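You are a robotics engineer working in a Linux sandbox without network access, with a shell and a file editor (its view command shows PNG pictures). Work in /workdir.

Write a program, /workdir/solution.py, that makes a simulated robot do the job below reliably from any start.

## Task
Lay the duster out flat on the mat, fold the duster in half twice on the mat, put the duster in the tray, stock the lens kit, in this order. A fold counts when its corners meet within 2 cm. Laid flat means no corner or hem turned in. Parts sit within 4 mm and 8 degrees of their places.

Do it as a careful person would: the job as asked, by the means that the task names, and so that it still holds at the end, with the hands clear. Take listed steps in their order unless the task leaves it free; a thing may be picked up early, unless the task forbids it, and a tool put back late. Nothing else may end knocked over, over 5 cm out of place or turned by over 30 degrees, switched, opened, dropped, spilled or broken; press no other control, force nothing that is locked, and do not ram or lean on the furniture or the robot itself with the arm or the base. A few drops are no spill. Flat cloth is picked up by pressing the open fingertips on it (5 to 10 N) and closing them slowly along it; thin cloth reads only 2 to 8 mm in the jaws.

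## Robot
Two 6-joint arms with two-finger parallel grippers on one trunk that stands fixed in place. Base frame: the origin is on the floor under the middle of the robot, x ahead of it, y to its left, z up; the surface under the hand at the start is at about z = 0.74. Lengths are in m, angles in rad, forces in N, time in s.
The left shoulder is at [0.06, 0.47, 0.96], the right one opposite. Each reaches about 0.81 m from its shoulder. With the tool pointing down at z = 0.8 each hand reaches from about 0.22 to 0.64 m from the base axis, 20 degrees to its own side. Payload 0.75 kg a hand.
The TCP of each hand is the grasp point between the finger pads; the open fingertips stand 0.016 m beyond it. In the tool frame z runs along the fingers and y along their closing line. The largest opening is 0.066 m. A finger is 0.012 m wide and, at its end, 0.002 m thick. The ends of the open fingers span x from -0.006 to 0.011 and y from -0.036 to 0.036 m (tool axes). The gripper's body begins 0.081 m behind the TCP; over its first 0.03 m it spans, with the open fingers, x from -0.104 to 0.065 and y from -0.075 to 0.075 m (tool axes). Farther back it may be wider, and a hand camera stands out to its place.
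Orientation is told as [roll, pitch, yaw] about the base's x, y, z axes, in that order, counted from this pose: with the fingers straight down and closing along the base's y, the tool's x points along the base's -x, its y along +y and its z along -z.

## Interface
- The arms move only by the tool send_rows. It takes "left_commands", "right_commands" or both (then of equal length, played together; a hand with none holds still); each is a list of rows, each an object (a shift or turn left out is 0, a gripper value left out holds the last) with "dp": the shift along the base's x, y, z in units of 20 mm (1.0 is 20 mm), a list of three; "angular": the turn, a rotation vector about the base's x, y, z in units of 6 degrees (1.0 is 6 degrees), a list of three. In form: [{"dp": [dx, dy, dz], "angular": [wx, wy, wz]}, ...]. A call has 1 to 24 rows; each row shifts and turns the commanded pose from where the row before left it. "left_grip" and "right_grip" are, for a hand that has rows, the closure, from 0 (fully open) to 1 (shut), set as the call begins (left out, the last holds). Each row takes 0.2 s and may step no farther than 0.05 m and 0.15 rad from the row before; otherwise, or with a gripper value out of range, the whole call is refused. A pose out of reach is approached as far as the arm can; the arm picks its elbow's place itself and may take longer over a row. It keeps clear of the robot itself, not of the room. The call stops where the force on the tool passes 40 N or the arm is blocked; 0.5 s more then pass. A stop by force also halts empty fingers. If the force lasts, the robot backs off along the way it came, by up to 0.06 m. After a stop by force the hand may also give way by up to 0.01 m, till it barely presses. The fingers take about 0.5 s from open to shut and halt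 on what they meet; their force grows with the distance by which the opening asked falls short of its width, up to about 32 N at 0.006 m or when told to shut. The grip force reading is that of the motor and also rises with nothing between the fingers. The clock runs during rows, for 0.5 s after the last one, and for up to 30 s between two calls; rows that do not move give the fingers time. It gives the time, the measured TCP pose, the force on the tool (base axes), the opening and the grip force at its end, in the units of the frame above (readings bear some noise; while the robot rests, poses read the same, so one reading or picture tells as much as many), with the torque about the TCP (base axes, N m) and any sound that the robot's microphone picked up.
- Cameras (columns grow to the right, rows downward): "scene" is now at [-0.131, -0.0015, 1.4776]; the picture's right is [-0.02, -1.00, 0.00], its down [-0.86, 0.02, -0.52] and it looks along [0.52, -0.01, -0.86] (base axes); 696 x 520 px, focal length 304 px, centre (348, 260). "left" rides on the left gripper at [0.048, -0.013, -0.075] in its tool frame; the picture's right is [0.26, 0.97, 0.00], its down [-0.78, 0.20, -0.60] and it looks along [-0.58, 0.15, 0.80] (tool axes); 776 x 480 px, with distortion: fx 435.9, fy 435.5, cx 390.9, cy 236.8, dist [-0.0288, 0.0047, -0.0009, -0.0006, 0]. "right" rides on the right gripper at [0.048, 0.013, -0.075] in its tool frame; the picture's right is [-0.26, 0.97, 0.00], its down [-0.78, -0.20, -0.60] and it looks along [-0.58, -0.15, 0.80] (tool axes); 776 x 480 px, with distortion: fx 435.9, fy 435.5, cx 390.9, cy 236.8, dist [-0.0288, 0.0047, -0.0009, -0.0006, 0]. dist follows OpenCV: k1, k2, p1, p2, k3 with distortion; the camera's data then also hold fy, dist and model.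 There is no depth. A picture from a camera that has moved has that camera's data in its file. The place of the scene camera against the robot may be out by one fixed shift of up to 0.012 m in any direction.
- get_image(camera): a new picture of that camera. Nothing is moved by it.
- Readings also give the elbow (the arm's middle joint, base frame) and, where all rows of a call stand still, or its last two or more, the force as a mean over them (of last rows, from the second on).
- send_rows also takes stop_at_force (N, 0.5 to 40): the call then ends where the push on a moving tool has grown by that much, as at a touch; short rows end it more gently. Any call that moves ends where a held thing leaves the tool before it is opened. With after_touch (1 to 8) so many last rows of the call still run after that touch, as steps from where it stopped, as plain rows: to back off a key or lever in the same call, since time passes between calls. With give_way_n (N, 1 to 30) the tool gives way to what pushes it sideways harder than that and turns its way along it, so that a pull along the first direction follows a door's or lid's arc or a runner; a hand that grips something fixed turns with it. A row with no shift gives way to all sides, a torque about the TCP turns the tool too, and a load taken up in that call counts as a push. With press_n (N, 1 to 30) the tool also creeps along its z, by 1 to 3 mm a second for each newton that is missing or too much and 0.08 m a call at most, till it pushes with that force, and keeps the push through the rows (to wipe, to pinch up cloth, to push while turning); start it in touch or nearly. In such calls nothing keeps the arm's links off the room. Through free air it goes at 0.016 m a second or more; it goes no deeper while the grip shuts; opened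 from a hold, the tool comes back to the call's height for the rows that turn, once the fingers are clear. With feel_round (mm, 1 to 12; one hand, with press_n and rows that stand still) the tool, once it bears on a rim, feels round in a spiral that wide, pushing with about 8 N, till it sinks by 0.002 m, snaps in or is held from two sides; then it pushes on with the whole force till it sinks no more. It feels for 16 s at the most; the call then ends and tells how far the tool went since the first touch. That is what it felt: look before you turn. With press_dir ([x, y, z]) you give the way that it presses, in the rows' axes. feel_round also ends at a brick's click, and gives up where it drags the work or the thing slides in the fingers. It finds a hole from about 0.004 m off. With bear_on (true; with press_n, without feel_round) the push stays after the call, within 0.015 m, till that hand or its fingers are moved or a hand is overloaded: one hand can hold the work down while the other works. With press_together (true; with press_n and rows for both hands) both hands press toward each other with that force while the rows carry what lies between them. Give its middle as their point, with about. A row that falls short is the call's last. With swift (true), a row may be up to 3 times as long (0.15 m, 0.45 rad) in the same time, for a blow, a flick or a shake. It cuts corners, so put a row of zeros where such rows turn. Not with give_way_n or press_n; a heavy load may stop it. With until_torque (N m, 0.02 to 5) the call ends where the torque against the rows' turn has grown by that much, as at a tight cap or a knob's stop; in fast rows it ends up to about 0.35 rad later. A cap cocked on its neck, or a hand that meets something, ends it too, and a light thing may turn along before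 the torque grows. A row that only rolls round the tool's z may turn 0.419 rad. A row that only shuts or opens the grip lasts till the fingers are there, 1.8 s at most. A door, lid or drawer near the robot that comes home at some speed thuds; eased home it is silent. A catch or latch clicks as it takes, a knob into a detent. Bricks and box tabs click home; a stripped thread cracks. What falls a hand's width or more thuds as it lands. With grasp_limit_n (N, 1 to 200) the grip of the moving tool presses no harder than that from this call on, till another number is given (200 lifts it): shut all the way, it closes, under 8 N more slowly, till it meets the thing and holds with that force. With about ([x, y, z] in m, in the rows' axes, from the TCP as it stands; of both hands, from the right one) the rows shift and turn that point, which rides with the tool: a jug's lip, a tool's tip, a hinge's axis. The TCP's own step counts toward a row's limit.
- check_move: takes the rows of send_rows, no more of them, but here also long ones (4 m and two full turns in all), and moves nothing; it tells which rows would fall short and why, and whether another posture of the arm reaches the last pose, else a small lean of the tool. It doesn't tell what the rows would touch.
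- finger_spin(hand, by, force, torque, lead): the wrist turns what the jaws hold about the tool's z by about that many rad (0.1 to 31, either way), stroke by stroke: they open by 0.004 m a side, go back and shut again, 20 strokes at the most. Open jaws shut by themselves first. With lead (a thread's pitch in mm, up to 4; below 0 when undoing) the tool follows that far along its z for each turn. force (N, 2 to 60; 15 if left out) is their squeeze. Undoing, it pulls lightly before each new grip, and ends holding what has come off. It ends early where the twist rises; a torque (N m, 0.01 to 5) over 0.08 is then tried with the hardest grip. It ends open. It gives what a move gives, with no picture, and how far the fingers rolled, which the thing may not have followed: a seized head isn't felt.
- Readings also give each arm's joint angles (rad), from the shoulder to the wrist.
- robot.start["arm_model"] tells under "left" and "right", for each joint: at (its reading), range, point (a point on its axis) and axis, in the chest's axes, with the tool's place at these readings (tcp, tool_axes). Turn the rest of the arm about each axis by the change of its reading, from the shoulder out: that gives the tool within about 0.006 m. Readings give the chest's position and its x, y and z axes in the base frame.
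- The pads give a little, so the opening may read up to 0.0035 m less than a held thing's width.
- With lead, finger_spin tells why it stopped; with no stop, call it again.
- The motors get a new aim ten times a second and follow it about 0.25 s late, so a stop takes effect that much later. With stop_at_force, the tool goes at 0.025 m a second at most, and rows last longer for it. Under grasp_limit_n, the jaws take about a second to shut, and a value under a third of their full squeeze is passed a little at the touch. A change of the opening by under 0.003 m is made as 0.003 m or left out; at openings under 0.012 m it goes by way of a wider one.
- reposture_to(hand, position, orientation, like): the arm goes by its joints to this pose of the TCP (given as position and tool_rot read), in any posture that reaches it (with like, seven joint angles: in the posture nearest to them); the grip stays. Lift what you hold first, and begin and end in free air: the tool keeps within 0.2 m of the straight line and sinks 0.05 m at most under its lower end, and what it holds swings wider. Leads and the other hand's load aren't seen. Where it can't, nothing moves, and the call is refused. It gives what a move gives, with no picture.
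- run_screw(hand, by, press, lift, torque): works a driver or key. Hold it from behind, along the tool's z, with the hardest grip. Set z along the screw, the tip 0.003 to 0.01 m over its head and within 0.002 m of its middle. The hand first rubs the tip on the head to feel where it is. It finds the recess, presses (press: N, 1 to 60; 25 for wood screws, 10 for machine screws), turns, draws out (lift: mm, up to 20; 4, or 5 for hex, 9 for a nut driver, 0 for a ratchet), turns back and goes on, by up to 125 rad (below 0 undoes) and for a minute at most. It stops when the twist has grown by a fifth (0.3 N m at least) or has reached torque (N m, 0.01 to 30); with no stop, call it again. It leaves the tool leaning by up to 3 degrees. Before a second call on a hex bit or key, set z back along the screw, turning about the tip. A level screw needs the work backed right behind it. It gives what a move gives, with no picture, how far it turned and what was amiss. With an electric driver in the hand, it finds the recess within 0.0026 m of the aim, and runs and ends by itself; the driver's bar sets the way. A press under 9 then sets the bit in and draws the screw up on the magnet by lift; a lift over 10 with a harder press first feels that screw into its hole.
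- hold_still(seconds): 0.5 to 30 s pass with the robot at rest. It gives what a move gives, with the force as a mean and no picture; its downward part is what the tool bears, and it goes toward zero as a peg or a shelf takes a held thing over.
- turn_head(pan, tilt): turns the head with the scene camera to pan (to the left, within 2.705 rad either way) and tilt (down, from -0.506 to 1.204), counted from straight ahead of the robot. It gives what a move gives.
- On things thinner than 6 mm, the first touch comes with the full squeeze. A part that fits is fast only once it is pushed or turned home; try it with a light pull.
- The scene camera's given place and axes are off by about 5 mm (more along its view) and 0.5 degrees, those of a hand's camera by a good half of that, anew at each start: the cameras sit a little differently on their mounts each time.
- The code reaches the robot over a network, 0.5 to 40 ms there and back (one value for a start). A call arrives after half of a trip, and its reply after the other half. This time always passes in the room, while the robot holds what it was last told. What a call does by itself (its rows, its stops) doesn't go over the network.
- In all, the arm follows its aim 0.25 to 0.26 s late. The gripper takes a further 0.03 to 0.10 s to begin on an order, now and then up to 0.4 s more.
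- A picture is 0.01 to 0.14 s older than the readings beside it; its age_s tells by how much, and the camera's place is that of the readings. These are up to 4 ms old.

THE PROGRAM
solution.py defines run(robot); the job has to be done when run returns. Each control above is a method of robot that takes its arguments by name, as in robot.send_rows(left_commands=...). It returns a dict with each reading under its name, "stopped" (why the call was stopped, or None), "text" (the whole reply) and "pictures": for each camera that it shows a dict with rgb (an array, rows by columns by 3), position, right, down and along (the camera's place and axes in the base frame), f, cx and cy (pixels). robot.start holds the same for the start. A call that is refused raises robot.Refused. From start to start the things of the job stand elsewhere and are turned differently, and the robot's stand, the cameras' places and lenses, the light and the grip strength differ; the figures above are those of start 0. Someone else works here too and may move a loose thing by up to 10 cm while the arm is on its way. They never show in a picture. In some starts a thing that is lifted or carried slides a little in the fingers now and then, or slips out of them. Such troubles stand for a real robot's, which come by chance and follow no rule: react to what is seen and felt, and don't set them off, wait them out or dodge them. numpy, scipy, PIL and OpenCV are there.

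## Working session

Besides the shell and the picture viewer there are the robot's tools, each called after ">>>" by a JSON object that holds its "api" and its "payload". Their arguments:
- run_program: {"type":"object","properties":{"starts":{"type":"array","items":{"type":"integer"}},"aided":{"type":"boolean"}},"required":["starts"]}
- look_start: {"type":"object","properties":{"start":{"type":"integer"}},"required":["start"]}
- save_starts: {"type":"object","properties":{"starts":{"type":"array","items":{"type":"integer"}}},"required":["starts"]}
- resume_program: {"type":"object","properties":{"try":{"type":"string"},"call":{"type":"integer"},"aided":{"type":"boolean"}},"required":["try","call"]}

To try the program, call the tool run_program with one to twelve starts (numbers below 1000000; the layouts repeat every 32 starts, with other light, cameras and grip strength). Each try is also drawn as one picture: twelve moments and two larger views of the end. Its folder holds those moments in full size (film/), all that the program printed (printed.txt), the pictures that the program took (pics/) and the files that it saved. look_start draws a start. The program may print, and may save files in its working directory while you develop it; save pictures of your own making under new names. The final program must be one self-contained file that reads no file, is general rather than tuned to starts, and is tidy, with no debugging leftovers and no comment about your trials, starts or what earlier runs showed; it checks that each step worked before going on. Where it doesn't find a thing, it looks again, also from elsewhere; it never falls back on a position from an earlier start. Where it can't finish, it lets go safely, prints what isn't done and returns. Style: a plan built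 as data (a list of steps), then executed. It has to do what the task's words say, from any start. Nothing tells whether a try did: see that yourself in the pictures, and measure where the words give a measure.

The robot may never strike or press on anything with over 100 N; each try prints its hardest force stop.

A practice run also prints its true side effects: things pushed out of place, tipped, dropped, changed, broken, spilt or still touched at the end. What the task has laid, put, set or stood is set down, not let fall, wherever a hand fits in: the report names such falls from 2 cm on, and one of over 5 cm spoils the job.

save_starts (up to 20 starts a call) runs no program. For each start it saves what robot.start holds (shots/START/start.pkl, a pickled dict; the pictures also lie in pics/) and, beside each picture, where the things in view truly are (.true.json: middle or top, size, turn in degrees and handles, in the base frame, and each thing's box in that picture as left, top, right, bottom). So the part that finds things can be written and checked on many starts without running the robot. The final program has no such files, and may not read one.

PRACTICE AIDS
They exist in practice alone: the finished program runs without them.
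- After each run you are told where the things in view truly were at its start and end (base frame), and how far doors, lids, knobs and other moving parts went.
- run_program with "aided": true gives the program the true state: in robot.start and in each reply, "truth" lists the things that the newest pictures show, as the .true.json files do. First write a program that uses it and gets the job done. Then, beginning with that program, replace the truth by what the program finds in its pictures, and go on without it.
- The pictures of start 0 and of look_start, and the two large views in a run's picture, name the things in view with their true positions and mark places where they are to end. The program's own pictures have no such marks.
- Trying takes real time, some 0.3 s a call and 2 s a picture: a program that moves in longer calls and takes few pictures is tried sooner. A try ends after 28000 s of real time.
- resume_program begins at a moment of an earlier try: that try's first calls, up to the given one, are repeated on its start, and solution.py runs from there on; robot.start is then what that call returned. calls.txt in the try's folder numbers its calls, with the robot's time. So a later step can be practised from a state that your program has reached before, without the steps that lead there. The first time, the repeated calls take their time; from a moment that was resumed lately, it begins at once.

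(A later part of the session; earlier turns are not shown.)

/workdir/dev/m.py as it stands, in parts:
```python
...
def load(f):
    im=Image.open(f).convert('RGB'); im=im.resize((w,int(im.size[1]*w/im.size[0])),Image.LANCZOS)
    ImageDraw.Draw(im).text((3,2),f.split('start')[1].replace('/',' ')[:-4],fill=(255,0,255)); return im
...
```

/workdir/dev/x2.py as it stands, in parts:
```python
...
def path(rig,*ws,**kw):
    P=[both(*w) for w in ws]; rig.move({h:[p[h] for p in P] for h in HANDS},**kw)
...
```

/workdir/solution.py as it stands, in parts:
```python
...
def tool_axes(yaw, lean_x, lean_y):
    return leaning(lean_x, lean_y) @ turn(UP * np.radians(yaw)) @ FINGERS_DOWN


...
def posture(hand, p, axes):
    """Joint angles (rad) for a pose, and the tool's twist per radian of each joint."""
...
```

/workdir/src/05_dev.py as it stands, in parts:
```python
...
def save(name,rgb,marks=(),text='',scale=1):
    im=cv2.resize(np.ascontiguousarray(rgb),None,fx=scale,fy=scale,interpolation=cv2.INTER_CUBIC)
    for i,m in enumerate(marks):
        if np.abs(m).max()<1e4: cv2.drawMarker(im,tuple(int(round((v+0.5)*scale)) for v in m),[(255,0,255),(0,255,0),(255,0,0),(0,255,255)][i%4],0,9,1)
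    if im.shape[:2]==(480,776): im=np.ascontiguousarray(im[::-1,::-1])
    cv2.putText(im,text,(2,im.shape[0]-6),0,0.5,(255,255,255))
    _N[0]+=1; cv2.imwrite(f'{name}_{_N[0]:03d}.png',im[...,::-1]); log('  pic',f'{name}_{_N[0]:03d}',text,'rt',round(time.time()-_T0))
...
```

>>> {"api": "run_program", "payload": {"starts": [0,1,2,4,12,30], "aided": true}}

```text
start 0: the program ran to its end; ended at 201 s after 153 calls; force stops 0; side effects: lens cloth is still touched; picture: runs/018_start0/film.png
truly, at the start (base frame, m): duster middle [0.465, 0.035, 0.756], its own corners [[0.46, 0.122, 0.741], [0.512, 0.048, 0.754], [0.449, -0.105, 0.743], [0.418, 0.025, 0.745]], 19% lying open; mat top [0.463, 0.089, 0.741], turned -90.0 degrees; tray top [0.403, -0.236, 0.744], turned -90.0 degrees; lens spray bottle middle [0.498, -0.416, 0.788], turned -163.0 degrees; lens brush middle [0.546, -0.381, 0.79], turned -57.0 degrees; air blower middle [0.737, -0.421, 0.79], turned 53.0 degrees; swab tube middle [0.309, -0.417, 0.78], turned 154.0 degrees; tray middle [0.435, -0.236, 0.752], turned -90.0 degrees
truly, at the end (base frame, m): duster middle [0.362, 0.156, 0.752], its own corners [[0.258, 0.322, 0.748], [0.477, 0.182, 0.786], [0.295, -0.009, 0.749], [0.368, 0.144, 0.741]], 39% lying open; mat top [0.463, 0.089, 0.741], turned -90.0 degrees; tray top [0.403, -0.236, 0.744], turned -90.0 degrees; lens spray bottle middle [0.498, -0.416, 0.788], turned -163.0 degrees; lens brush middle [0.546, -0.381, 0.79], turned -57.0 degrees; air blower middle [0.737, -0.421, 0.79], turned 53.0 degrees; swab tube middle [0.309, -0.417, 0.78], turned 154.0 degrees; thumb nut middle [0.423, 0.434, 0.747], turned -90.0 degrees; clamp bar middle [0.538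, 0.439, 0.744], turned 0.0 degrees; thumb nut middle [0.348, 0.434, 0.747], turned -90.0 degrees; thumb nut middle [0.383, 0.499, 0.747], turned -90.0 degrees; supply module middle [0.473, 0.544, 0.761], turned -95.0 degrees; backup battery middle [0.573, 0.544, 0.761], turned -86.0 degrees; lens wipe carton middle [0.883, 0.199, 0.757], turned -87.0 degrees; tray middle [0.435, -0.236, 0.752], turned -90.0 degrees; screw terminal middle [0.323, 0.584, 0.756], turned -90.0 degrees

start 1: the program ran to its end; ended at 88 s after 63 calls; force stops 0; side effects: none; picture: runs/018_start1/film.png
truly, at the start (base frame, m): duster middle [0.448, 0.166, 0.763], its own corners [[0.369, 0.222, 0.741], [0.459, 0.182, 0.742], [0.532, 0.06, 0.741], [0.54, 0.192, 0.742]], 20% lying open; mat top [0.463, 0.189, 0.741], turned -90.0 degrees; tray top [0.403, -0.136, 0.744], turned -90.0 degrees; lens spray bottle middle [0.439, -0.324, 0.788], turned 95.0 degrees; lens brush middle [0.584, -0.278, 0.79], turned -62.0 degrees; air blower middle [0.647, -0.208, 0.79], turned 89.0 degrees; swab tube middle [0.651, -0.292, 0.78], turned 47.0 degrees; tray middle [0.435, -0.136, 0.752], turned -90.0 degrees
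truly, at the end (base frame, m): duster middle [0.422, 0.029, 0.758], its own corners [[0.482, 0.113, 0.747], [0.374, 0.038, 0.741], [0.293, -0.107, 0.742], [0.365, 0.007, 0.741]], 30% lying open; mat top [0.463, 0.189, 0.741], turned -90.0 degrees; tray top [0.403, -0.136, 0.744], turned -90.0 degrees; lens spray bottle middle [0.439, -0.324, 0.788], turned 95.0 degrees; lens brush middle [0.584, -0.278, 0.79], turned -62.0 degrees; air blower middle [0.647, -0.208, 0.79], turned 89.0 degrees; swab tube middle [0.651, -0.292, 0.78], turned 47.0 degrees; thumb nut middle [0.348, 0.534, 0.747], turned -90.0 degrees; thumb nut middle [0.423, 0.534, 0.747], turned -90.0 degrees; thumb nut middle [0.383, 0.599, 0.747], turned -90.0 degrees; screw terminal middle [0.323, 0.684, 0.756], turned -90.0 degrees; screw terminal middle [0.323, 0.716, 0.756], turned -90.0 degrees; supply module middle [0.473, 0.644, 0.761], turned -95.0 degrees; clamp bar middle [0.538, 0.539, 0.744], turned 0.0 degrees

start 2: the program ran to its end; ended at 111 s after 93 calls; force stops 0; side effects: none; picture: runs/018_start2/film.png
truly, at the start (base frame, m): duster middle [0.551, 0.108, 0.761], its own corners [[0.515, 0.182, 0.741], [0.577, 0.123, 0.75], [0.607, -0.019, 0.741], [0.642, 0.106, 0.741]], 22% lying open; mat top [0.513, 0.089, 0.741], turned -90.0 degrees; tray top [0.453, -0.236, 0.744], turned -90.0 degrees; lens spray bottle middle [0.444, -0.391, 0.788], turned 132.0 degrees; lens brush middle [0.662, -0.441, 0.79], turned -110.0 degrees; air blower middle [0.713, -0.398, 0.79], turned -99.0 degrees; swab tube middle [0.37, -0.423, 0.78], turned 1.0 degrees; tray middle [0.485, -0.236, 0.752], turned -90.0 degrees
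truly, at the end (base frame, m): duster middle [0.482, 0.053, 0.761], its own corners [[0.474, 0.08, 0.741], [0.516, 0.111, 0.741], [0.44, -0.024, 0.749], [0.52, 0.074, 0.741]], 22% lying open; mat top [0.513, 0.089, 0.741], turned -90.0 degrees; tray top [0.453, -0.236, 0.744], turned -90.0 degrees; lens spray bottle middle [0.444, -0.391, 0.788], turned 132.0 degrees; lens brush middle [0.662, -0.441, 0.79], turned -110.0 degrees; air blower middle [0.713, -0.398, 0.79], turned -99.0 degrees; swab tube middle [0.37, -0.423, 0.78], turned 1.0 degrees; tray middle [0.485, -0.236, 0.752], turned -90.0 degrees; thumb nut middle [0.473, 0.434, 0.747], turned -90.0 degrees; clamp bar middle [0.588, 0.439, 0.744], turned 0.0 degrees; thumb nut middle [0.398, 0.434, 0.747], turned -90.0 degrees; lens wipe carton middle [0.933, 0.199, 0.757], turned -87.0 degrees; leaflet middle [0.878, -0.143, 0.873], turned -91.0 degrees; thumb nut middle [0.433, 0.499, 0.747], turned -90.0 degrees; supply module middle [0.523, 0.544, 0.761], turned -95.0 degrees; backup battery middle [0.623, 0.544, 0.761], turned -86.0 degrees

start 4: the program ran to its end; ended at 178 s after 134 calls; force stops 0; side effects: none; picture: runs/018_start4/film.png
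truly, at the start (base frame, m): duster middle [0.477, 0.146, 0.76], its own corners [[0.47, 0.228, 0.741], [0.515, 0.163, 0.741], [0.456, 0.003, 0.743], [0.536, 0.152, 0.742]], 21% lying open; mat top [0.463, 0.189, 0.741], turned -90.0 degrees; tray top [0.403, -0.136, 0.744], turned -90.0 degrees; lens spray bottle middle [0.651, -0.227, 0.788], turned -163.0 degrees; lens brush middle [0.651, -0.314, 0.79], turned -60.0 degrees; air blower middle [0.402, -0.309, 0.79], turned -78.0 degrees; swab tube middle [0.541, -0.339, 0.78], turned -107.0 degrees; tray middle [0.435, -0.136, 0.752], turned -90.0 degrees
truly, at the end (base frame, m): duster middle [0.421, 0.176, 0.744], its own corners [[0.275, 0.315, 0.755], [0.314, 0.024, 0.763], [0.57, 0.02, 0.745], [0.541, 0.325, 0.741]], 84% lying open; mat top [0.463, 0.189, 0.741], turned -90.0 degrees; tray top [0.403, -0.136, 0.744], turned -90.0 degrees; lens spray bottle middle [0.651, -0.227, 0.788], turned -163.0 degrees; lens brush middle [0.651, -0.314, 0.79], turned -60.0 degrees; air blower middle [0.402, -0.309, 0.79], turned -78.0 degrees; swab tube middle [0.541, -0.339, 0.78], turned -107.0 degrees; tray middle [0.435, -0.136, 0.752], turned -90.0 degrees; leaflet middle [0.802, -0.095, 0.873], turned -95.0 degrees; lens wipe carton middle [0.883, 0.299, 0.757], turned -87.0 degrees

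start 12: the program ran to its end; ended at 125 s after 92 calls; force stops 0; side effects: none; picture: runs/018_start12/film.png
truly, at the start (base frame, m): duster middle [0.391, 0.083, 0.762], its own corners [[0.373, 0.175, 0.741], [0.422, 0.103, 0.742], [0.36, -0.069, 0.741], [0.452, 0.092, 0.741]], 22% lying open; mat top [0.463, 0.139, 0.741], turned -90.0 degrees; tray top [0.403, -0.186, 0.744], turned -90.0 degrees; lens spray bottle middle [0.618, -0.238, 0.788], turned -127.0 degrees; lens brush middle [0.716, -0.339, 0.79], turned -85.0 degrees; air blower middle [0.48, -0.356, 0.79], turned 139.0 degrees; swab tube middle [0.376, -0.4, 0.78], turned -12.0 degrees; tray middle [0.435, -0.186, 0.752], turned -90.0 degrees
truly, at the end (base frame, m): duster middle [0.406, 0.171, 0.746], its own corners [[0.511, 0.317, 0.741], [0.502, 0.052, 0.741], [0.262, 0.027, 0.755], [0.271, 0.307, 0.757]], 75% lying open; mat top [0.463, 0.139, 0.741], turned -90.0 degrees; tray top [0.403, -0.186, 0.744], turned -90.0 degrees; lens spray bottle middle [0.618, -0.238, 0.788], turned -127.0 degrees; lens brush middle [0.716, -0.339, 0.79], turned -85.0 degrees; air blower middle [0.48, -0.356, 0.79], turned 139.0 degrees; swab tube middle [0.376, -0.4, 0.78], turned -12.0 degrees; tray middle [0.435, -0.186, 0.752], turned -90.0 degrees; leaflet middle [0.772, -0.079, 0.873], turned -96.0 degrees; lens wipe carton middle [0.883, 0.249, 0.757], turned -87.0 degrees; clamp bar middle [0.538, 0.489, 0.744], turned 0.0 degrees; thumb nut middle [0.423, 0.484, 0.747], turned -90.0 degrees

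start 30: the program ran to its end; ended at 177 s after 128 calls; force stops 1, the hardest at 40 N; side effects: none; picture: runs/018_start30/film.png
truly, at the start (base frame, m): duster middle [0.494, 0.23, 0.762], its own corners [[0.465, 0.326, 0.741], [0.517, 0.25, 0.758], [0.569, 0.114, 0.741], [0.407, 0.165, 0.746]], 24% lying open; mat top [0.463, 0.289, 0.741], turned -90.0 degrees; tray top [0.403, -0.036, 0.744], turned -90.0 degrees; lens spray bottle middle [0.296, -0.193, 0.788], turned 57.0 degrees; lens brush middle [0.572, -0.243, 0.79], turned -87.0 degrees; air blower middle [0.407, -0.235, 0.79], turned -28.0 degrees; swab tube middle [0.505, -0.21, 0.78], turned -75.0 degrees; tray middle [0.435, -0.036, 0.752], turned -90.0 degrees
truly, at the end (base frame, m): duster middle [0.312, 0.299, 0.752], its own corners [[0.316, 0.497, 0.746], [0.412, 0.276, 0.744], [0.298, 0.135, 0.745], [0.377, 0.252, 0.742]], 25% lying open; tray top [0.403, -0.036, 0.744], turned -90.0 degrees; lens spray bottle middle [0.296, -0.193, 0.788], turned 57.0 degrees; lens brush middle [0.572, -0.243, 0.79], turned -87.0 degrees; air blower middle [0.407, -0.235, 0.79], turned -28.0 degrees; swab tube middle [0.505, -0.21, 0.78], turned -75.0 degrees; tray middle [0.435, -0.036, 0.752], turned -90.0 degrees; thumb nut middle [0.423, 0.634, 0.747], turned -90.0 degrees; thumb nut middle [0.348, 0.634, 0.747], turned -90.0 degrees; clamp bar middle [0.538, 0.639, 0.744], turned 0.0 degrees; thumb nut middle [0.383, 0.699, 0.747], turned -90.0 degrees
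```

```bash
cd /workdir; for s in 0 1 2 4 12 30; do echo == $s; grep -E '^(PINCH|LAY|Trace|[A-Za-z]*Error|.*Failed)' runs/018_start$s/log.txt | cut -c1-150; done; python3 dev/m.py 018 0 200 v,s
```

```text
== 0
PINCH left 0 [35.6584, 6] 0.0016 [0, 46]
PINCH right 0 [70.6757, 0] 0.0023 [2, 44]
LAY 0.2671 0.2272 0.03 0.5611
PINCH left 0 [-3.3954, 0] 0.0 [3, 42]
PINCH left 1 [-3.3954, 0] 0.0 [3, 44]
PINCH left 2 [-3.3954, 0] 0.0023 [3, 25]
LAY 0.1949 0.3106 0.03 0.6324
PINCH left 0 [57.6217, 0] 0.0021 [0, 26]
LAY 0.267 0.2848 0.03 0.6187
PINCH left 0 [20.8139, 0] 0.0007 [1, 19]
== 1
PINCH left 0 [-6.6608, 0] 0.0028 [0, 11]
PINCH right 0 [39.2328, 3] 0.0019 [2, 23]
LAY 0.3039 0.152 0.0387 0.4831
== 2
PINCH left 0 [-97.6811, 0] 0.0037 [0, 9]
PINCH right 0 [2.2968, 0] 0.0015 [2, 21]
LAY 0.0967 0.15 0.03 0.5337
PINCH left 0 [-40.8662, 18] 0.0018 [0, 61]
LAY 0.0424 0.154 0.03 0.5376
== 4
PINCH left 0 [-20.4677, 24] 0.0 [3, 87]
PINCH left 0 [23.3297, 12] 0.001 [3, 7]
PINCH right 0 [89.1318, 39] 0.0 [1, 41]
PINCH right 1 [89.1318, 39] 0.0015 [1, 18]
LAY 0.4276 0.15 0.006 0.4866
PINCH left 0 [12.0292, 0] 0.0015 [0, 17]
LAY 0.2752 0.3166 0.0336 0.6292
== 12
PINCH left 0 [44.6899, 0] 0.002 [0, 41]
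PINCH right 0 [24.6082, 3] 0.0016 [2, 28]
LAY 0.3301 0.2101 0.03 0.5483
PINCH left 0 [5.3976, 0] 0.0016 [3, 7]
LAY 0.276 0.343 0.03 0.6324
== 30
PINCH left 0 [-35.6973, 0] 0.0023 [0, 24]
PINCH right 0 [37.3553, 18] 0.0023 [2, 10]
LAY 0.2319 0.15 0.1318 0.4901
PINCH left 0 [-23.701, 0] 0.0023 [3, 65]
LAY 0.1519 0.1759 0.1318 0.516
PINCH left 0 [-9.3179, 0] 0.0094 [0, 40]
LAY 0.3598 0.15 0.1318 0.4901
PINCH left 0 [-13.059, 0] 0.0008 [1, 46]
(1800, 1200)
```

View /workdir/pics/a.png

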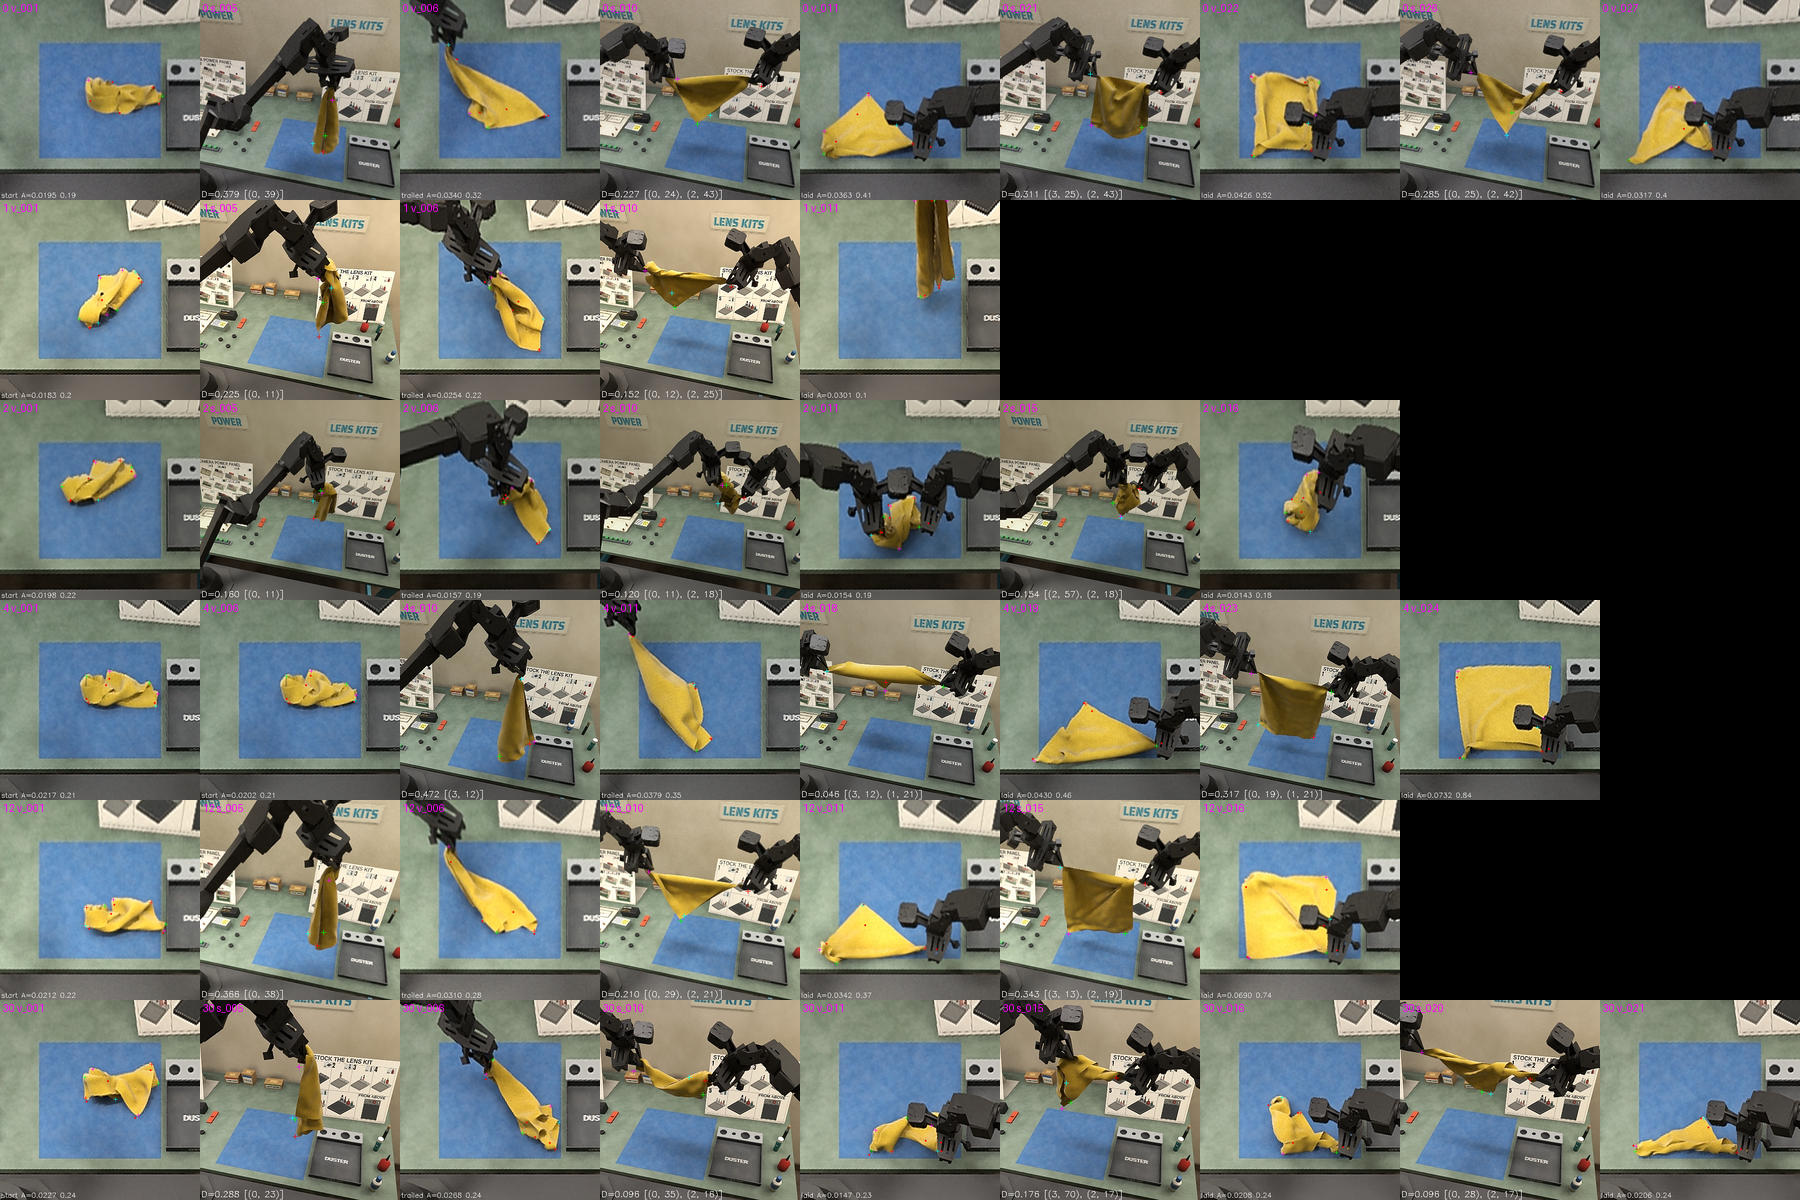

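```bash
cd /workdir; grep -E 'SHORT|force' runs/018_start1/log.txt runs/018_start30/log.txt runs/018_start2/log.txt | grep -v 'grown' | cut -c1-330 | head -8; grep stretch runs/018_start{4,12,0}/log.txt | cut -d: -f2 | tr '\n' ' '; python3 dev/m.py 018_0,018_4,018_12 9 200 p,h
```

```text
runs/018_start1/log.txt:  > 51 70.4 l [0.429, 0.246, 1.155] [-90, 28, -18] F[-0.3, -0.1, -2.0] w0.0028/5.5 r [0.432, 0.062, 1.154] [79, 25, 39] F[-0.1, 1.0, -1.2] w0.0019/15.2  SHORT and out of reach, approached as far as the arm can: row 14 (row 14: the arm is stretched; short by 0.011 m and 0.035 rad) left joints allow a turn 
runs/018_start1/log.txt:  > 54 78.8 l [0.428, 0.364, 1.167] [-91, 29, -20] F[1.0, -1.8, -0.1] w0.0028/5.1 r [0.432, 0.037, 1.164] [80, 22, 37] F[0.7, 2.2, 1.3] w0.0019/15.1  SHORT pproached as far as the arm can: row 2 (row 2: joint 3 at its end (1 is at the shoulder); short by 0.006 m and 0.0 rad) left joints allow a turn about
runs/018_start1/log.txt:  > 56 79.7 l [0.434, 0.365, 1.143] [-90, 30, -19] F[1.9, -1.9, 1.0] w0.0028/5.1 r [0.433, 0.038, 1.164] [80, 22, 37] F[-1.6, -0.4, -1.1] w0.0019/15.5  SHORT pproached as far as the arm can: row 1 (row 1: joint 3 at its end (1 is at the shoulder); short by 0.02 m and 0.017 rad) left joints allow a turn ab
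runs/018_start1/log.txt:  > 63 87.7 r [0.434, 0.036, 1.169] [80, 23, 38] F[0.6, 0.9, 3.0] w0.0298/0.0  SHORT pproached as far as the arm can: row 1 (row 1: joint 3 at its end (1 is at the shoulder); short by 0.001 m and 0.07 rad) right joints allow a turn about the too
runs/018_start30/log.txt:  > 52 63.4 l [0.444, 0.326, 1.136] [-85, 29, -12] F[-0.1, -0.5, -1.8] w0.0023/13.5 r [0.423, 0.092, 1.149] [75, 27, 42] F[-0.3, 0.6, -0.4] w0.0023/32.8  SHORT and out of reach, approached as far as the arm can: row 13 (row 13: the arm is stretched; short by 0.008 m and 0.017 rad) left joints allow a tur
runs/018_start30/log.txt:  > 53 64.8 l [0.447, 0.337, 1.14] [-85, 30, -12] F[-0.1, 1.1, -0.6] w0.0023/13.1 r [0.422, 0.087, 1.143] [76, 26, 42] F[-2.9, -5.3, -2.1] w0.0023/33.3 stopped in row 4 (right hand): the force on the tool changed by as much as was asked; the commanded  
runs/018_start30/log.txt:  > 54 65.9 l [0.447, 0.338, 1.139] [-85, 29, -12] F[-1.3, 0.3, -1.7] w0.0023/13.8 r [0.421, 0.087, 1.137] [76, 26, 42] F[-3.2, -4.5, -2.8] w0.0023/32.7 stopped in row 3 (right hand): the force on the tool changed by as much as was asked; the commanded  
runs/018_start30/log.txt:  > 77 99.4 l [0.44, 0.227, 1.177] [-92, 26, -23] F[-2.4, 0.3, -2.9] w0.0023/13.0 r [0.425, 0.05, 1.151] [82, 30, 47] F[-1.9, -1.1, -2.4] w0.0023/33.1 stopped in row 14 (left hand): the force on the tool changed by as much as was asked; the commanded  
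stretch 0.2997 0.4092 stretch 0.4092 0.4356 stretch 0.2292 0.2836 stretch 0.2836 0.2832   > 51 63.4 l [0.449, 0.281, 1.138] [-84, 28, -15] F[0.8, -0.5, -0.7] w0.0022/29.1 r [0.43, 0.016, 1.136] [74, 19, 28] F[1.7, 1.6, 0.1] w0.0016/29.1  SHORT and out of reach, approached as far as the arm can stretch 0.2548 0.3404 stretch 0.3404 0.3381 stretch 0.2351 0.2849 stretch 0.2849 0.284   > 33 39.7 l [0.381, 0.011, 1.177] [-23, 19, -22] F[-1.8, 1.6, -0.7] w0.0014/32.1  SHORT and out of reach, approached as far as the arm can stretch 0.2689 0.2738 stretch 0.2738 0.2751 stretch 0.1927 0.1999 stretch 0.1999 0.2029 stretch 0.267 0.2718 stretch 0.2718 0.275 (1800, 1400)
```

View /workdir/pics/a.png

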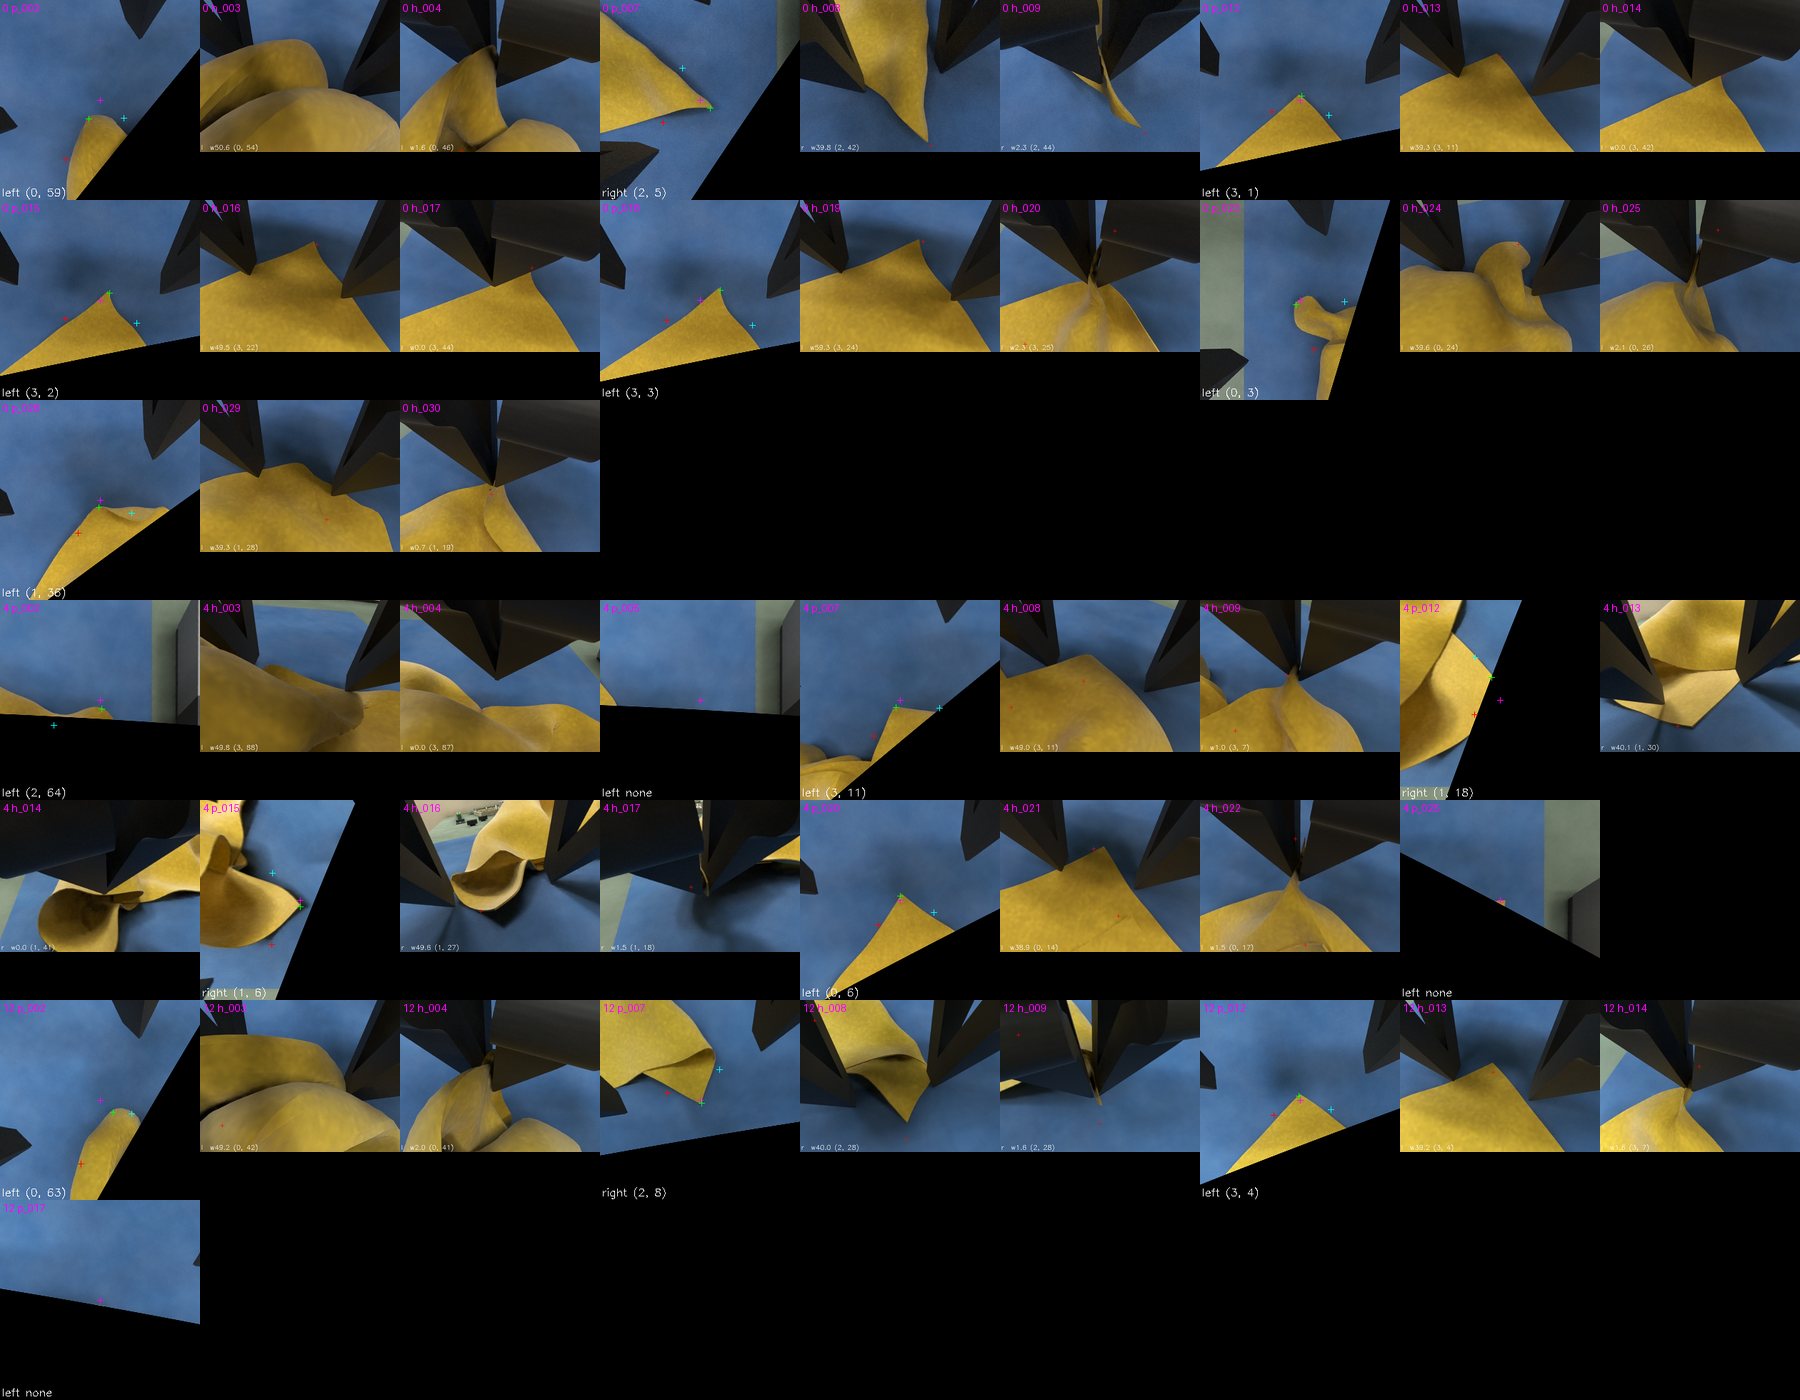

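```bash
cd /workdir; python3 - <<'EOF'
import pickle,sys,numpy as np,os
s=pickle.load(open('shots/0/start.pkl','rb'))
m=s['arm_model']['left']
print(m.keys() if isinstance(m,dict) else type(m))
for j in (m['joints'] if 'joints' in m else m): print(j)
os.chdir('/tmp/t'); sys.path.insert(0,'/workdir')
from solution import *
for h,p in [('left',[0.429,0.246,1.155,-90,28,-18]),('left',[0.428,0.364,1.167,-91,29,-20]),('left',[0.434,0.365,1.143,-90,30,-19]),('right',[0.434,0.036,1.169,80,23,38]),('left',[0.381,0.011,1.177,-23,19,-22]),('left',[0.286,0.0443,1.0573,0,0,0])]:
    print(h,p,posture(h,np.array(p[:3]),tool_axes(*p[3:]))[0].round(2))
EOF
grep -h SHORT runs/018_start*/log.txt | grep -o '^.\{0,150\}\|SHORT.*' | cut -c1-140 | paste - - | sed -E 's/F\[[^]]*\]//g; s/w0[0-9./]*//g' | cut -c1-250 | head -24
```

```text
dict_keys(['at', 'range', 'point', 'axis', 'slides', 'tcp', 'tool_axes'])
at
range
point
axis
slides
tcp
tool_axes
left [0.429, 0.246, 1.155, -90, 28, -18] [-0.54  0.09  1.29 -0.02  1.18  1.04]
left [0.428, 0.364, 1.167, -91, 29, -20] [-0.15 -0.06  1.41 -0.27  1.24  1.46]
left [0.434, 0.365, 1.143, -90, 30, -19] [-0.15 -0.06  1.49 -0.26  1.14  1.46]
right [0.434, 0.036, 1.169, 80, 23, 38] [ 0.91  0.86  0.19  0.09  1.33 -0.48]
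left [0.381, 0.011, 1.177, -23, 19, -22] [-0.98  0.85  0.04  0.06  1.75 -0.55]
left [0.286, 0.0443, 1.0573, 0, 0, 0] [-1.08  0.66  0.73  0.    1.76 -1.08]
  > 33 39.7 l [0.381, 0.011, 1.177] [-23, 19, -22]    SHORT and out of reach, approached as far as the arm can	  > 51 70.4 l [0.429, 0.246, 1.155] [-90, 28, -18]   r [0.432, 0.062, 1.154] [79, 25, 39]  w
SHORT and out of reach, approached as far as the arm can: row 14 (row 14: the arm is stretched; short by 0.011 m and 0.035 rad) left joints 	  > 54 78.8 l [0.428, 0.364, 1.167] [-91, 29, -20]   r [0.432, 0.037, 1.164] [80, 22, 37]  
SHORT pproached as far as the arm can: row 2 (row 2: joint 3 at its end (1 is at the shoulder); short by 0.006 m and 0.0 rad) left joints al	  > 56 79.7 l [0.434, 0.365, 1.143] [-90, 30, -19]   r [0.433, 0.038, 1.164] [80, 22, 37]  
SHORT pproached as far as the arm can: row 1 (row 1: joint 3 at its end (1 is at the shoulder); short by 0.02 m and 0.017 rad) left joints a	  > 63 87.7 r [0.434, 0.036, 1.169] [80, 23, 38]    SHORT pproached as far as the arm can: row 1 (row 1: join
  > 51 63.4 l [0.449, 0.281, 1.138] [-84, 28, -15]   r [0.43, 0.016, 1.136] [74, 19, 28]  	SHORT and out of reach, approached as far as the arm can: row 13 (row 13: the arm is stretched; short by 0.009 m and 0.035 rad) left joints 
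  > 34 45.8 l [0.459, 0.063, 1.124] [-70, 17, -14]    SHORT and out of reach, approached as far as the arm can: 	  > 53 69.8 l [0.486, 0.07, 1.141] [-80, 23, -22]   r [0.457, -0.033, 1.107] [67, 16, 19]  
SHORT and out of reach, approached as far as the arm can: row 16 (row 16: the arm is stretched; short by 0.018 m and 0.087 rad) left joints 	  > 56 75.1 l [0.393, 0.137, 0.817] [-87, 12, -12]   r [0.406, -0.001, 0.785] [77, 9, 11]  
SHORT each, approached as far as the arm can: row 18 (row 18: the arm would meet the other arm; short by 0.008 m and 0.035 rad) left joints 	  > 58 76.8 l [0.391, 0.136, 0.817] [-87, 12, -12]    SHORT  reach, approached as far as the arm can: row 1 (
  > 59 77.6 l [0.391, 0.136, 0.817] [-87, 12, -12]    SHORT  reach, approached as far as the arm can: row 1 (ro	  > 61 78.5 l [0.391, 0.136, 0.816] [-87, 12, -12]    SHORT  reach, approached as far as the arm can: row 1 (row
  > 62 79.8 l [0.391, 0.136, 0.816] [-87, 12, -12]    SHORT  reach, approached as far as the arm can: row 1 (ro	  > 63 80.5 l [0.391, 0.137, 0.816] [-87, 12, -12]    SHORT  reach, approached as far as the arm can: row 1 (ro
  > 65 81.8 l [0.391, 0.137, 0.816] [-87, 12, -12]    SHORT  reach, approached as far as the arm can: row 1 (r	  > 66 82.6 l [0.391, 0.137, 0.816] [-87, 12, -12]    SHORT  reach, approached as far as the arm can: row 1 (row
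  > 67 83.3 l [0.391, 0.137, 0.816] [-87, 12, -12]    SHORT  reach, approached as far as the arm can: row 1 (ro	  > 68 84.1 l [0.39, 0.137, 0.816] [-87, 12, -12]    SHORT  reach, approached as far as the arm can: row 1 (row
  > 69 84.9 l [0.39, 0.137, 0.816] [-87, 12, -12]    SHORT  reach, approached as far as the arm can: row 1 (row 	  > 70 85.6 l [0.39, 0.137, 0.816] [-87, 12, -12]    SHORT ach, approached as far as the arm can: row 1 (row 1:
  > 71 86.4 l [0.39, 0.137, 0.816] [-87, 12, -12]    SHORT ach, approached as far as the arm can: row 1 (row 1:	  > 72 87.1 l [0.39, 0.137, 0.816] [-87, 12, -12]    SHORT ach, approached as far as the arm can: row 1 (row 1:
  > 73 87.9 l [0.39, 0.137, 0.816] [-87, 12, -12]    SHORT ach, approached as far as the arm can: row 1 (row 1: 	  > 75 88.9 l [0.39, 0.137, 0.816] [-87, 12, -12]    SHORT ach, approached as far as the arm can: row 1 (row 
  > 77 90.3 l [0.39, 0.137, 0.816] [-87, 12, -12]    SHORT  reach, approached as far as the arm can: row 1 (ro	  > 82 98.1 l [0.455, 0.072, 0.862] [-91, 24, -24]   r [0.463, 0.009, 0.832] [78, 20, 22]  
SHORT each, approached as far as the arm can: row 15 (row 15: the arm would meet the other arm; short by 0.011 m and 0.035 rad) right_positi	  > 88 107.9 l [0.547, 0.118, 0.891] [-7, 37, -3]    SHORT each, approached as far as the arm can: row 13 (ro
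  > 89 108.6 l [0.547, 0.118, 0.891] [-7, 37, -3]    SHORT  reach, approached as far as the arm can: row 1 (row 	  > 92 110.4 r [0.446, 0.022, 0.847] [80, 19, 23]    SHORT  reach, approached as far as the arm can: row 1 (ro
  > 93 111.1 r [0.446, 0.022, 0.847] [80, 19, 23]    SHORT  reach, approached as far as the arm can: row 1 (row 	  > 52 63.4 l [0.444, 0.326, 1.136] [-85, 29, -12]   r [0.423, 0.092, 1.149] [75, 27, 42]  
SHORT and out of reach, approached as far as the arm can: row 13 (row 13: the arm is stretched; short by 0.008 m and 0.017 rad) left joints 	
```

```bash
cd /workdir; for s in 0 1 2 4 12 30; do echo $s $(grep -o 'rt [0-9]*' runs/018_start$s/log.txt | tail -1) $(stat -c %y runs/018_start$s/log.txt | cut -c12-19); done; grep -E 'rt [0-9]|  > ' runs/018_start4/log.txt | awk '/  > /{t=$3} /rt /{print t, $NF}' | tr '\n' ';'; python3 - <<'EOF'
import pickle,numpy as np
m=pickle.load(open('/workdir/shots/0/start.pkl','rb'))['arm_model']['left']
print(m['range'],m['at'],np.round(m['point'],3).tolist())
EOF
sed -n '/PINCH right/,/PINCH left 2/p' runs/018_start0/log.txt | grep -E 'level|  > (6[0-9]|7[0-9]) ' | cut -c1-140
```

```text
0 rt 527 03:57:34
1 rt 03:51:58
2 rt 03:54:12
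4 rt 319 03:53:56
12 rt 248 03:52:42
30 rt 419 03:55:30
20.4 20;26.0 25;36.7 47;40.0 55;41.0 57;44.8 60;49.7 64;59.8 80;62.7 87;68.4 105;73.6 118;78.7 128;89.0 147;91.6 154;92.9 158;102.0 177;105.0 184;113.7 204;125.2 229;129.4 237;139.4 254;146.2 266;154.0 281;167.4 309;172.6 319;[[-3.05433, 3.05433], [-1.81514, 1.22173], [0.0, 0.0], [0.03491, 3.10669], [-3.05433, 3.05433], [-1.8326, 2.19911], [-3.05433, 3.05433]] [1.0828, 0.48346, 0.0, 0.88907, 0.0007, 1.79158, 1.07809] [[0.06, 0.47, -0.048], [0.06, 0.47, 0.0], [0.06, 0.47, 0.0], [0.15, 0.3, 0.238], [0.242, 0.127, 0.277], [0.288, 0.04, 0.297], [0.287, 0.042, 0.192]]
  > 61 77.9 l [0.254, 0.444, 1.051] [-10, 10, 1] F[-0.6, -0.3, -1.2] w0.0297/0.0  
  > 62 80.5 l [0.478, 0.201, 0.876] [-3, 0, 1] F[-2.8, 1.4, 0.7] w0.0655/0.0  
  > 63 81.4 l [0.477, 0.193, 0.812] [-3, 1, 0] F[1.1, -0.4, 1.4] w0.0655/0.1  
  > 65 82.6 l [0.471, 0.195, 0.776] [-3, 0, 0] F[0.7, -0.3, 1.1] w0.0396/0.1  
  > 66 83.3 l [0.47, 0.195, 0.765] [-3, 0, 0] F[0.4, 0.1, 0.0] w0.0396/0.0  
  > 67 85.6 l [0.469, 0.191, 0.76] [-4, -1, -4] F[0.4, -0.3, 7.7] w0.0396/0.1  
  > 68 86.9 l [0.468, 0.194, 0.76] [-4, 0, 3] F[-5.0, 2.8, 9.6] w0.0393/0.0  
  > 69 88.0 l [0.469, 0.194, 0.758] [-4, 0, 1] F[-1.3, 1.1, 9.6] w0.0391/0.1  
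  > 70 89.2 l [0.469, 0.194, 0.758] [-4, 0, 0] F[-0.6, 0.1, 8.2] w0.0393/0.1  
level {'left': -0.1874} {'left': [0.0278, 0.7424]}
  > 72 90.1 l [0.472, 0.195, 0.759] [-4, 0, -1] F[0.9, -0.1, 7.2] w0.0/22.7  
  > 73 91.2 l [0.465, 0.199, 0.797] [-4, -2, 1] F[-0.4, 1.0, -2.2] w0.0/22.5  
  > 75 92.5 l [0.473, 0.195, 0.807] [-4, 0, 0] F[0.3, 0.5, -1.4] w0.066/0.0  
  > 77 93.5 l [0.473, 0.19, 0.794] [-3, 2, -1] F[0.8, 0.6, 0.6] w0.0499/0.1  
  > 78 94.4 l [0.466, 0.193, 0.766] [-3, 0, 0] F[0.8, 0.5, 0.6] w0.0499/0.0  
  > 79 96.7 l [0.463, 0.19, 0.76] [-4, 0, -4] F[-0.1, 0.0, 6.9] w0.0499/0.1  
level {'left': -0.1367} {'left': [0.1307, 0.7426]}
level {'left': -0.4749} {'left': [0.0131, 0.7424]}
```

```bash
cd /workdir; ls runs/018_start12/pics | head -30 | tr '\n' ' '; python3 - <<'EOF'
from PIL import Image
import glob
fs=['runs/018_start12/v_016.png','runs/018_start4/v_024.png','runs/018_start12/s_015.png']
W=Image.new('RGB',(1500,1000))
for i,f in enumerate(fs): W.paste(Image.open(f).resize((500,500)),(500*i,0))
g=sorted(glob.glob('runs/018_start12/film/*'))
print(g)
W.paste(Image.open(g[-1]).convert('RGB').resize((700,500)),(0,500))
W.paste(Image.open(sorted(glob.glob('runs/018_start12/pics/*left*.png'))[2]).convert('RGB').resize((776,480)),(700,500))
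W.save('pics/a.png')
EOF
```

```text
000_left.json 000_left.png 000_right.json 000_right.png 000_scene.json 000_scene.png 003_scene.json 003_scene.png 006_left.json 006_left.png 007_right.json 007_right.png 011_left.json 011_left.png 012_right.json 012_right.png 016_left.json 016_left.png 017_right.json 017_right.png 019_scene.json 019_scene.png 023_left.json 023_left.png 032_left.json 032_left.png 035_left.json 035_left.png 039_scene.json 039_scene.png ['runs/018_start12/film/00_0s.png', 'runs/018_start12/film/01_10s.png', 'runs/018_start12/film/02_20s.png', 'runs/018_start12/film/03_40s.png', 'runs/018_start12/film/04_46s.png', 'runs/018_start12/film/05_57s.png', 'runs/018_start12/film/06_68s.png', 'runs/018_start12/film/07_79s.png', 'runs/018_start12/film/08_90s.png', 'runs/018_start12/film/09_107s.png', 'runs/018_start12/film/10_115s.png', 'runs/018_start12/film/11_125s.png']
```

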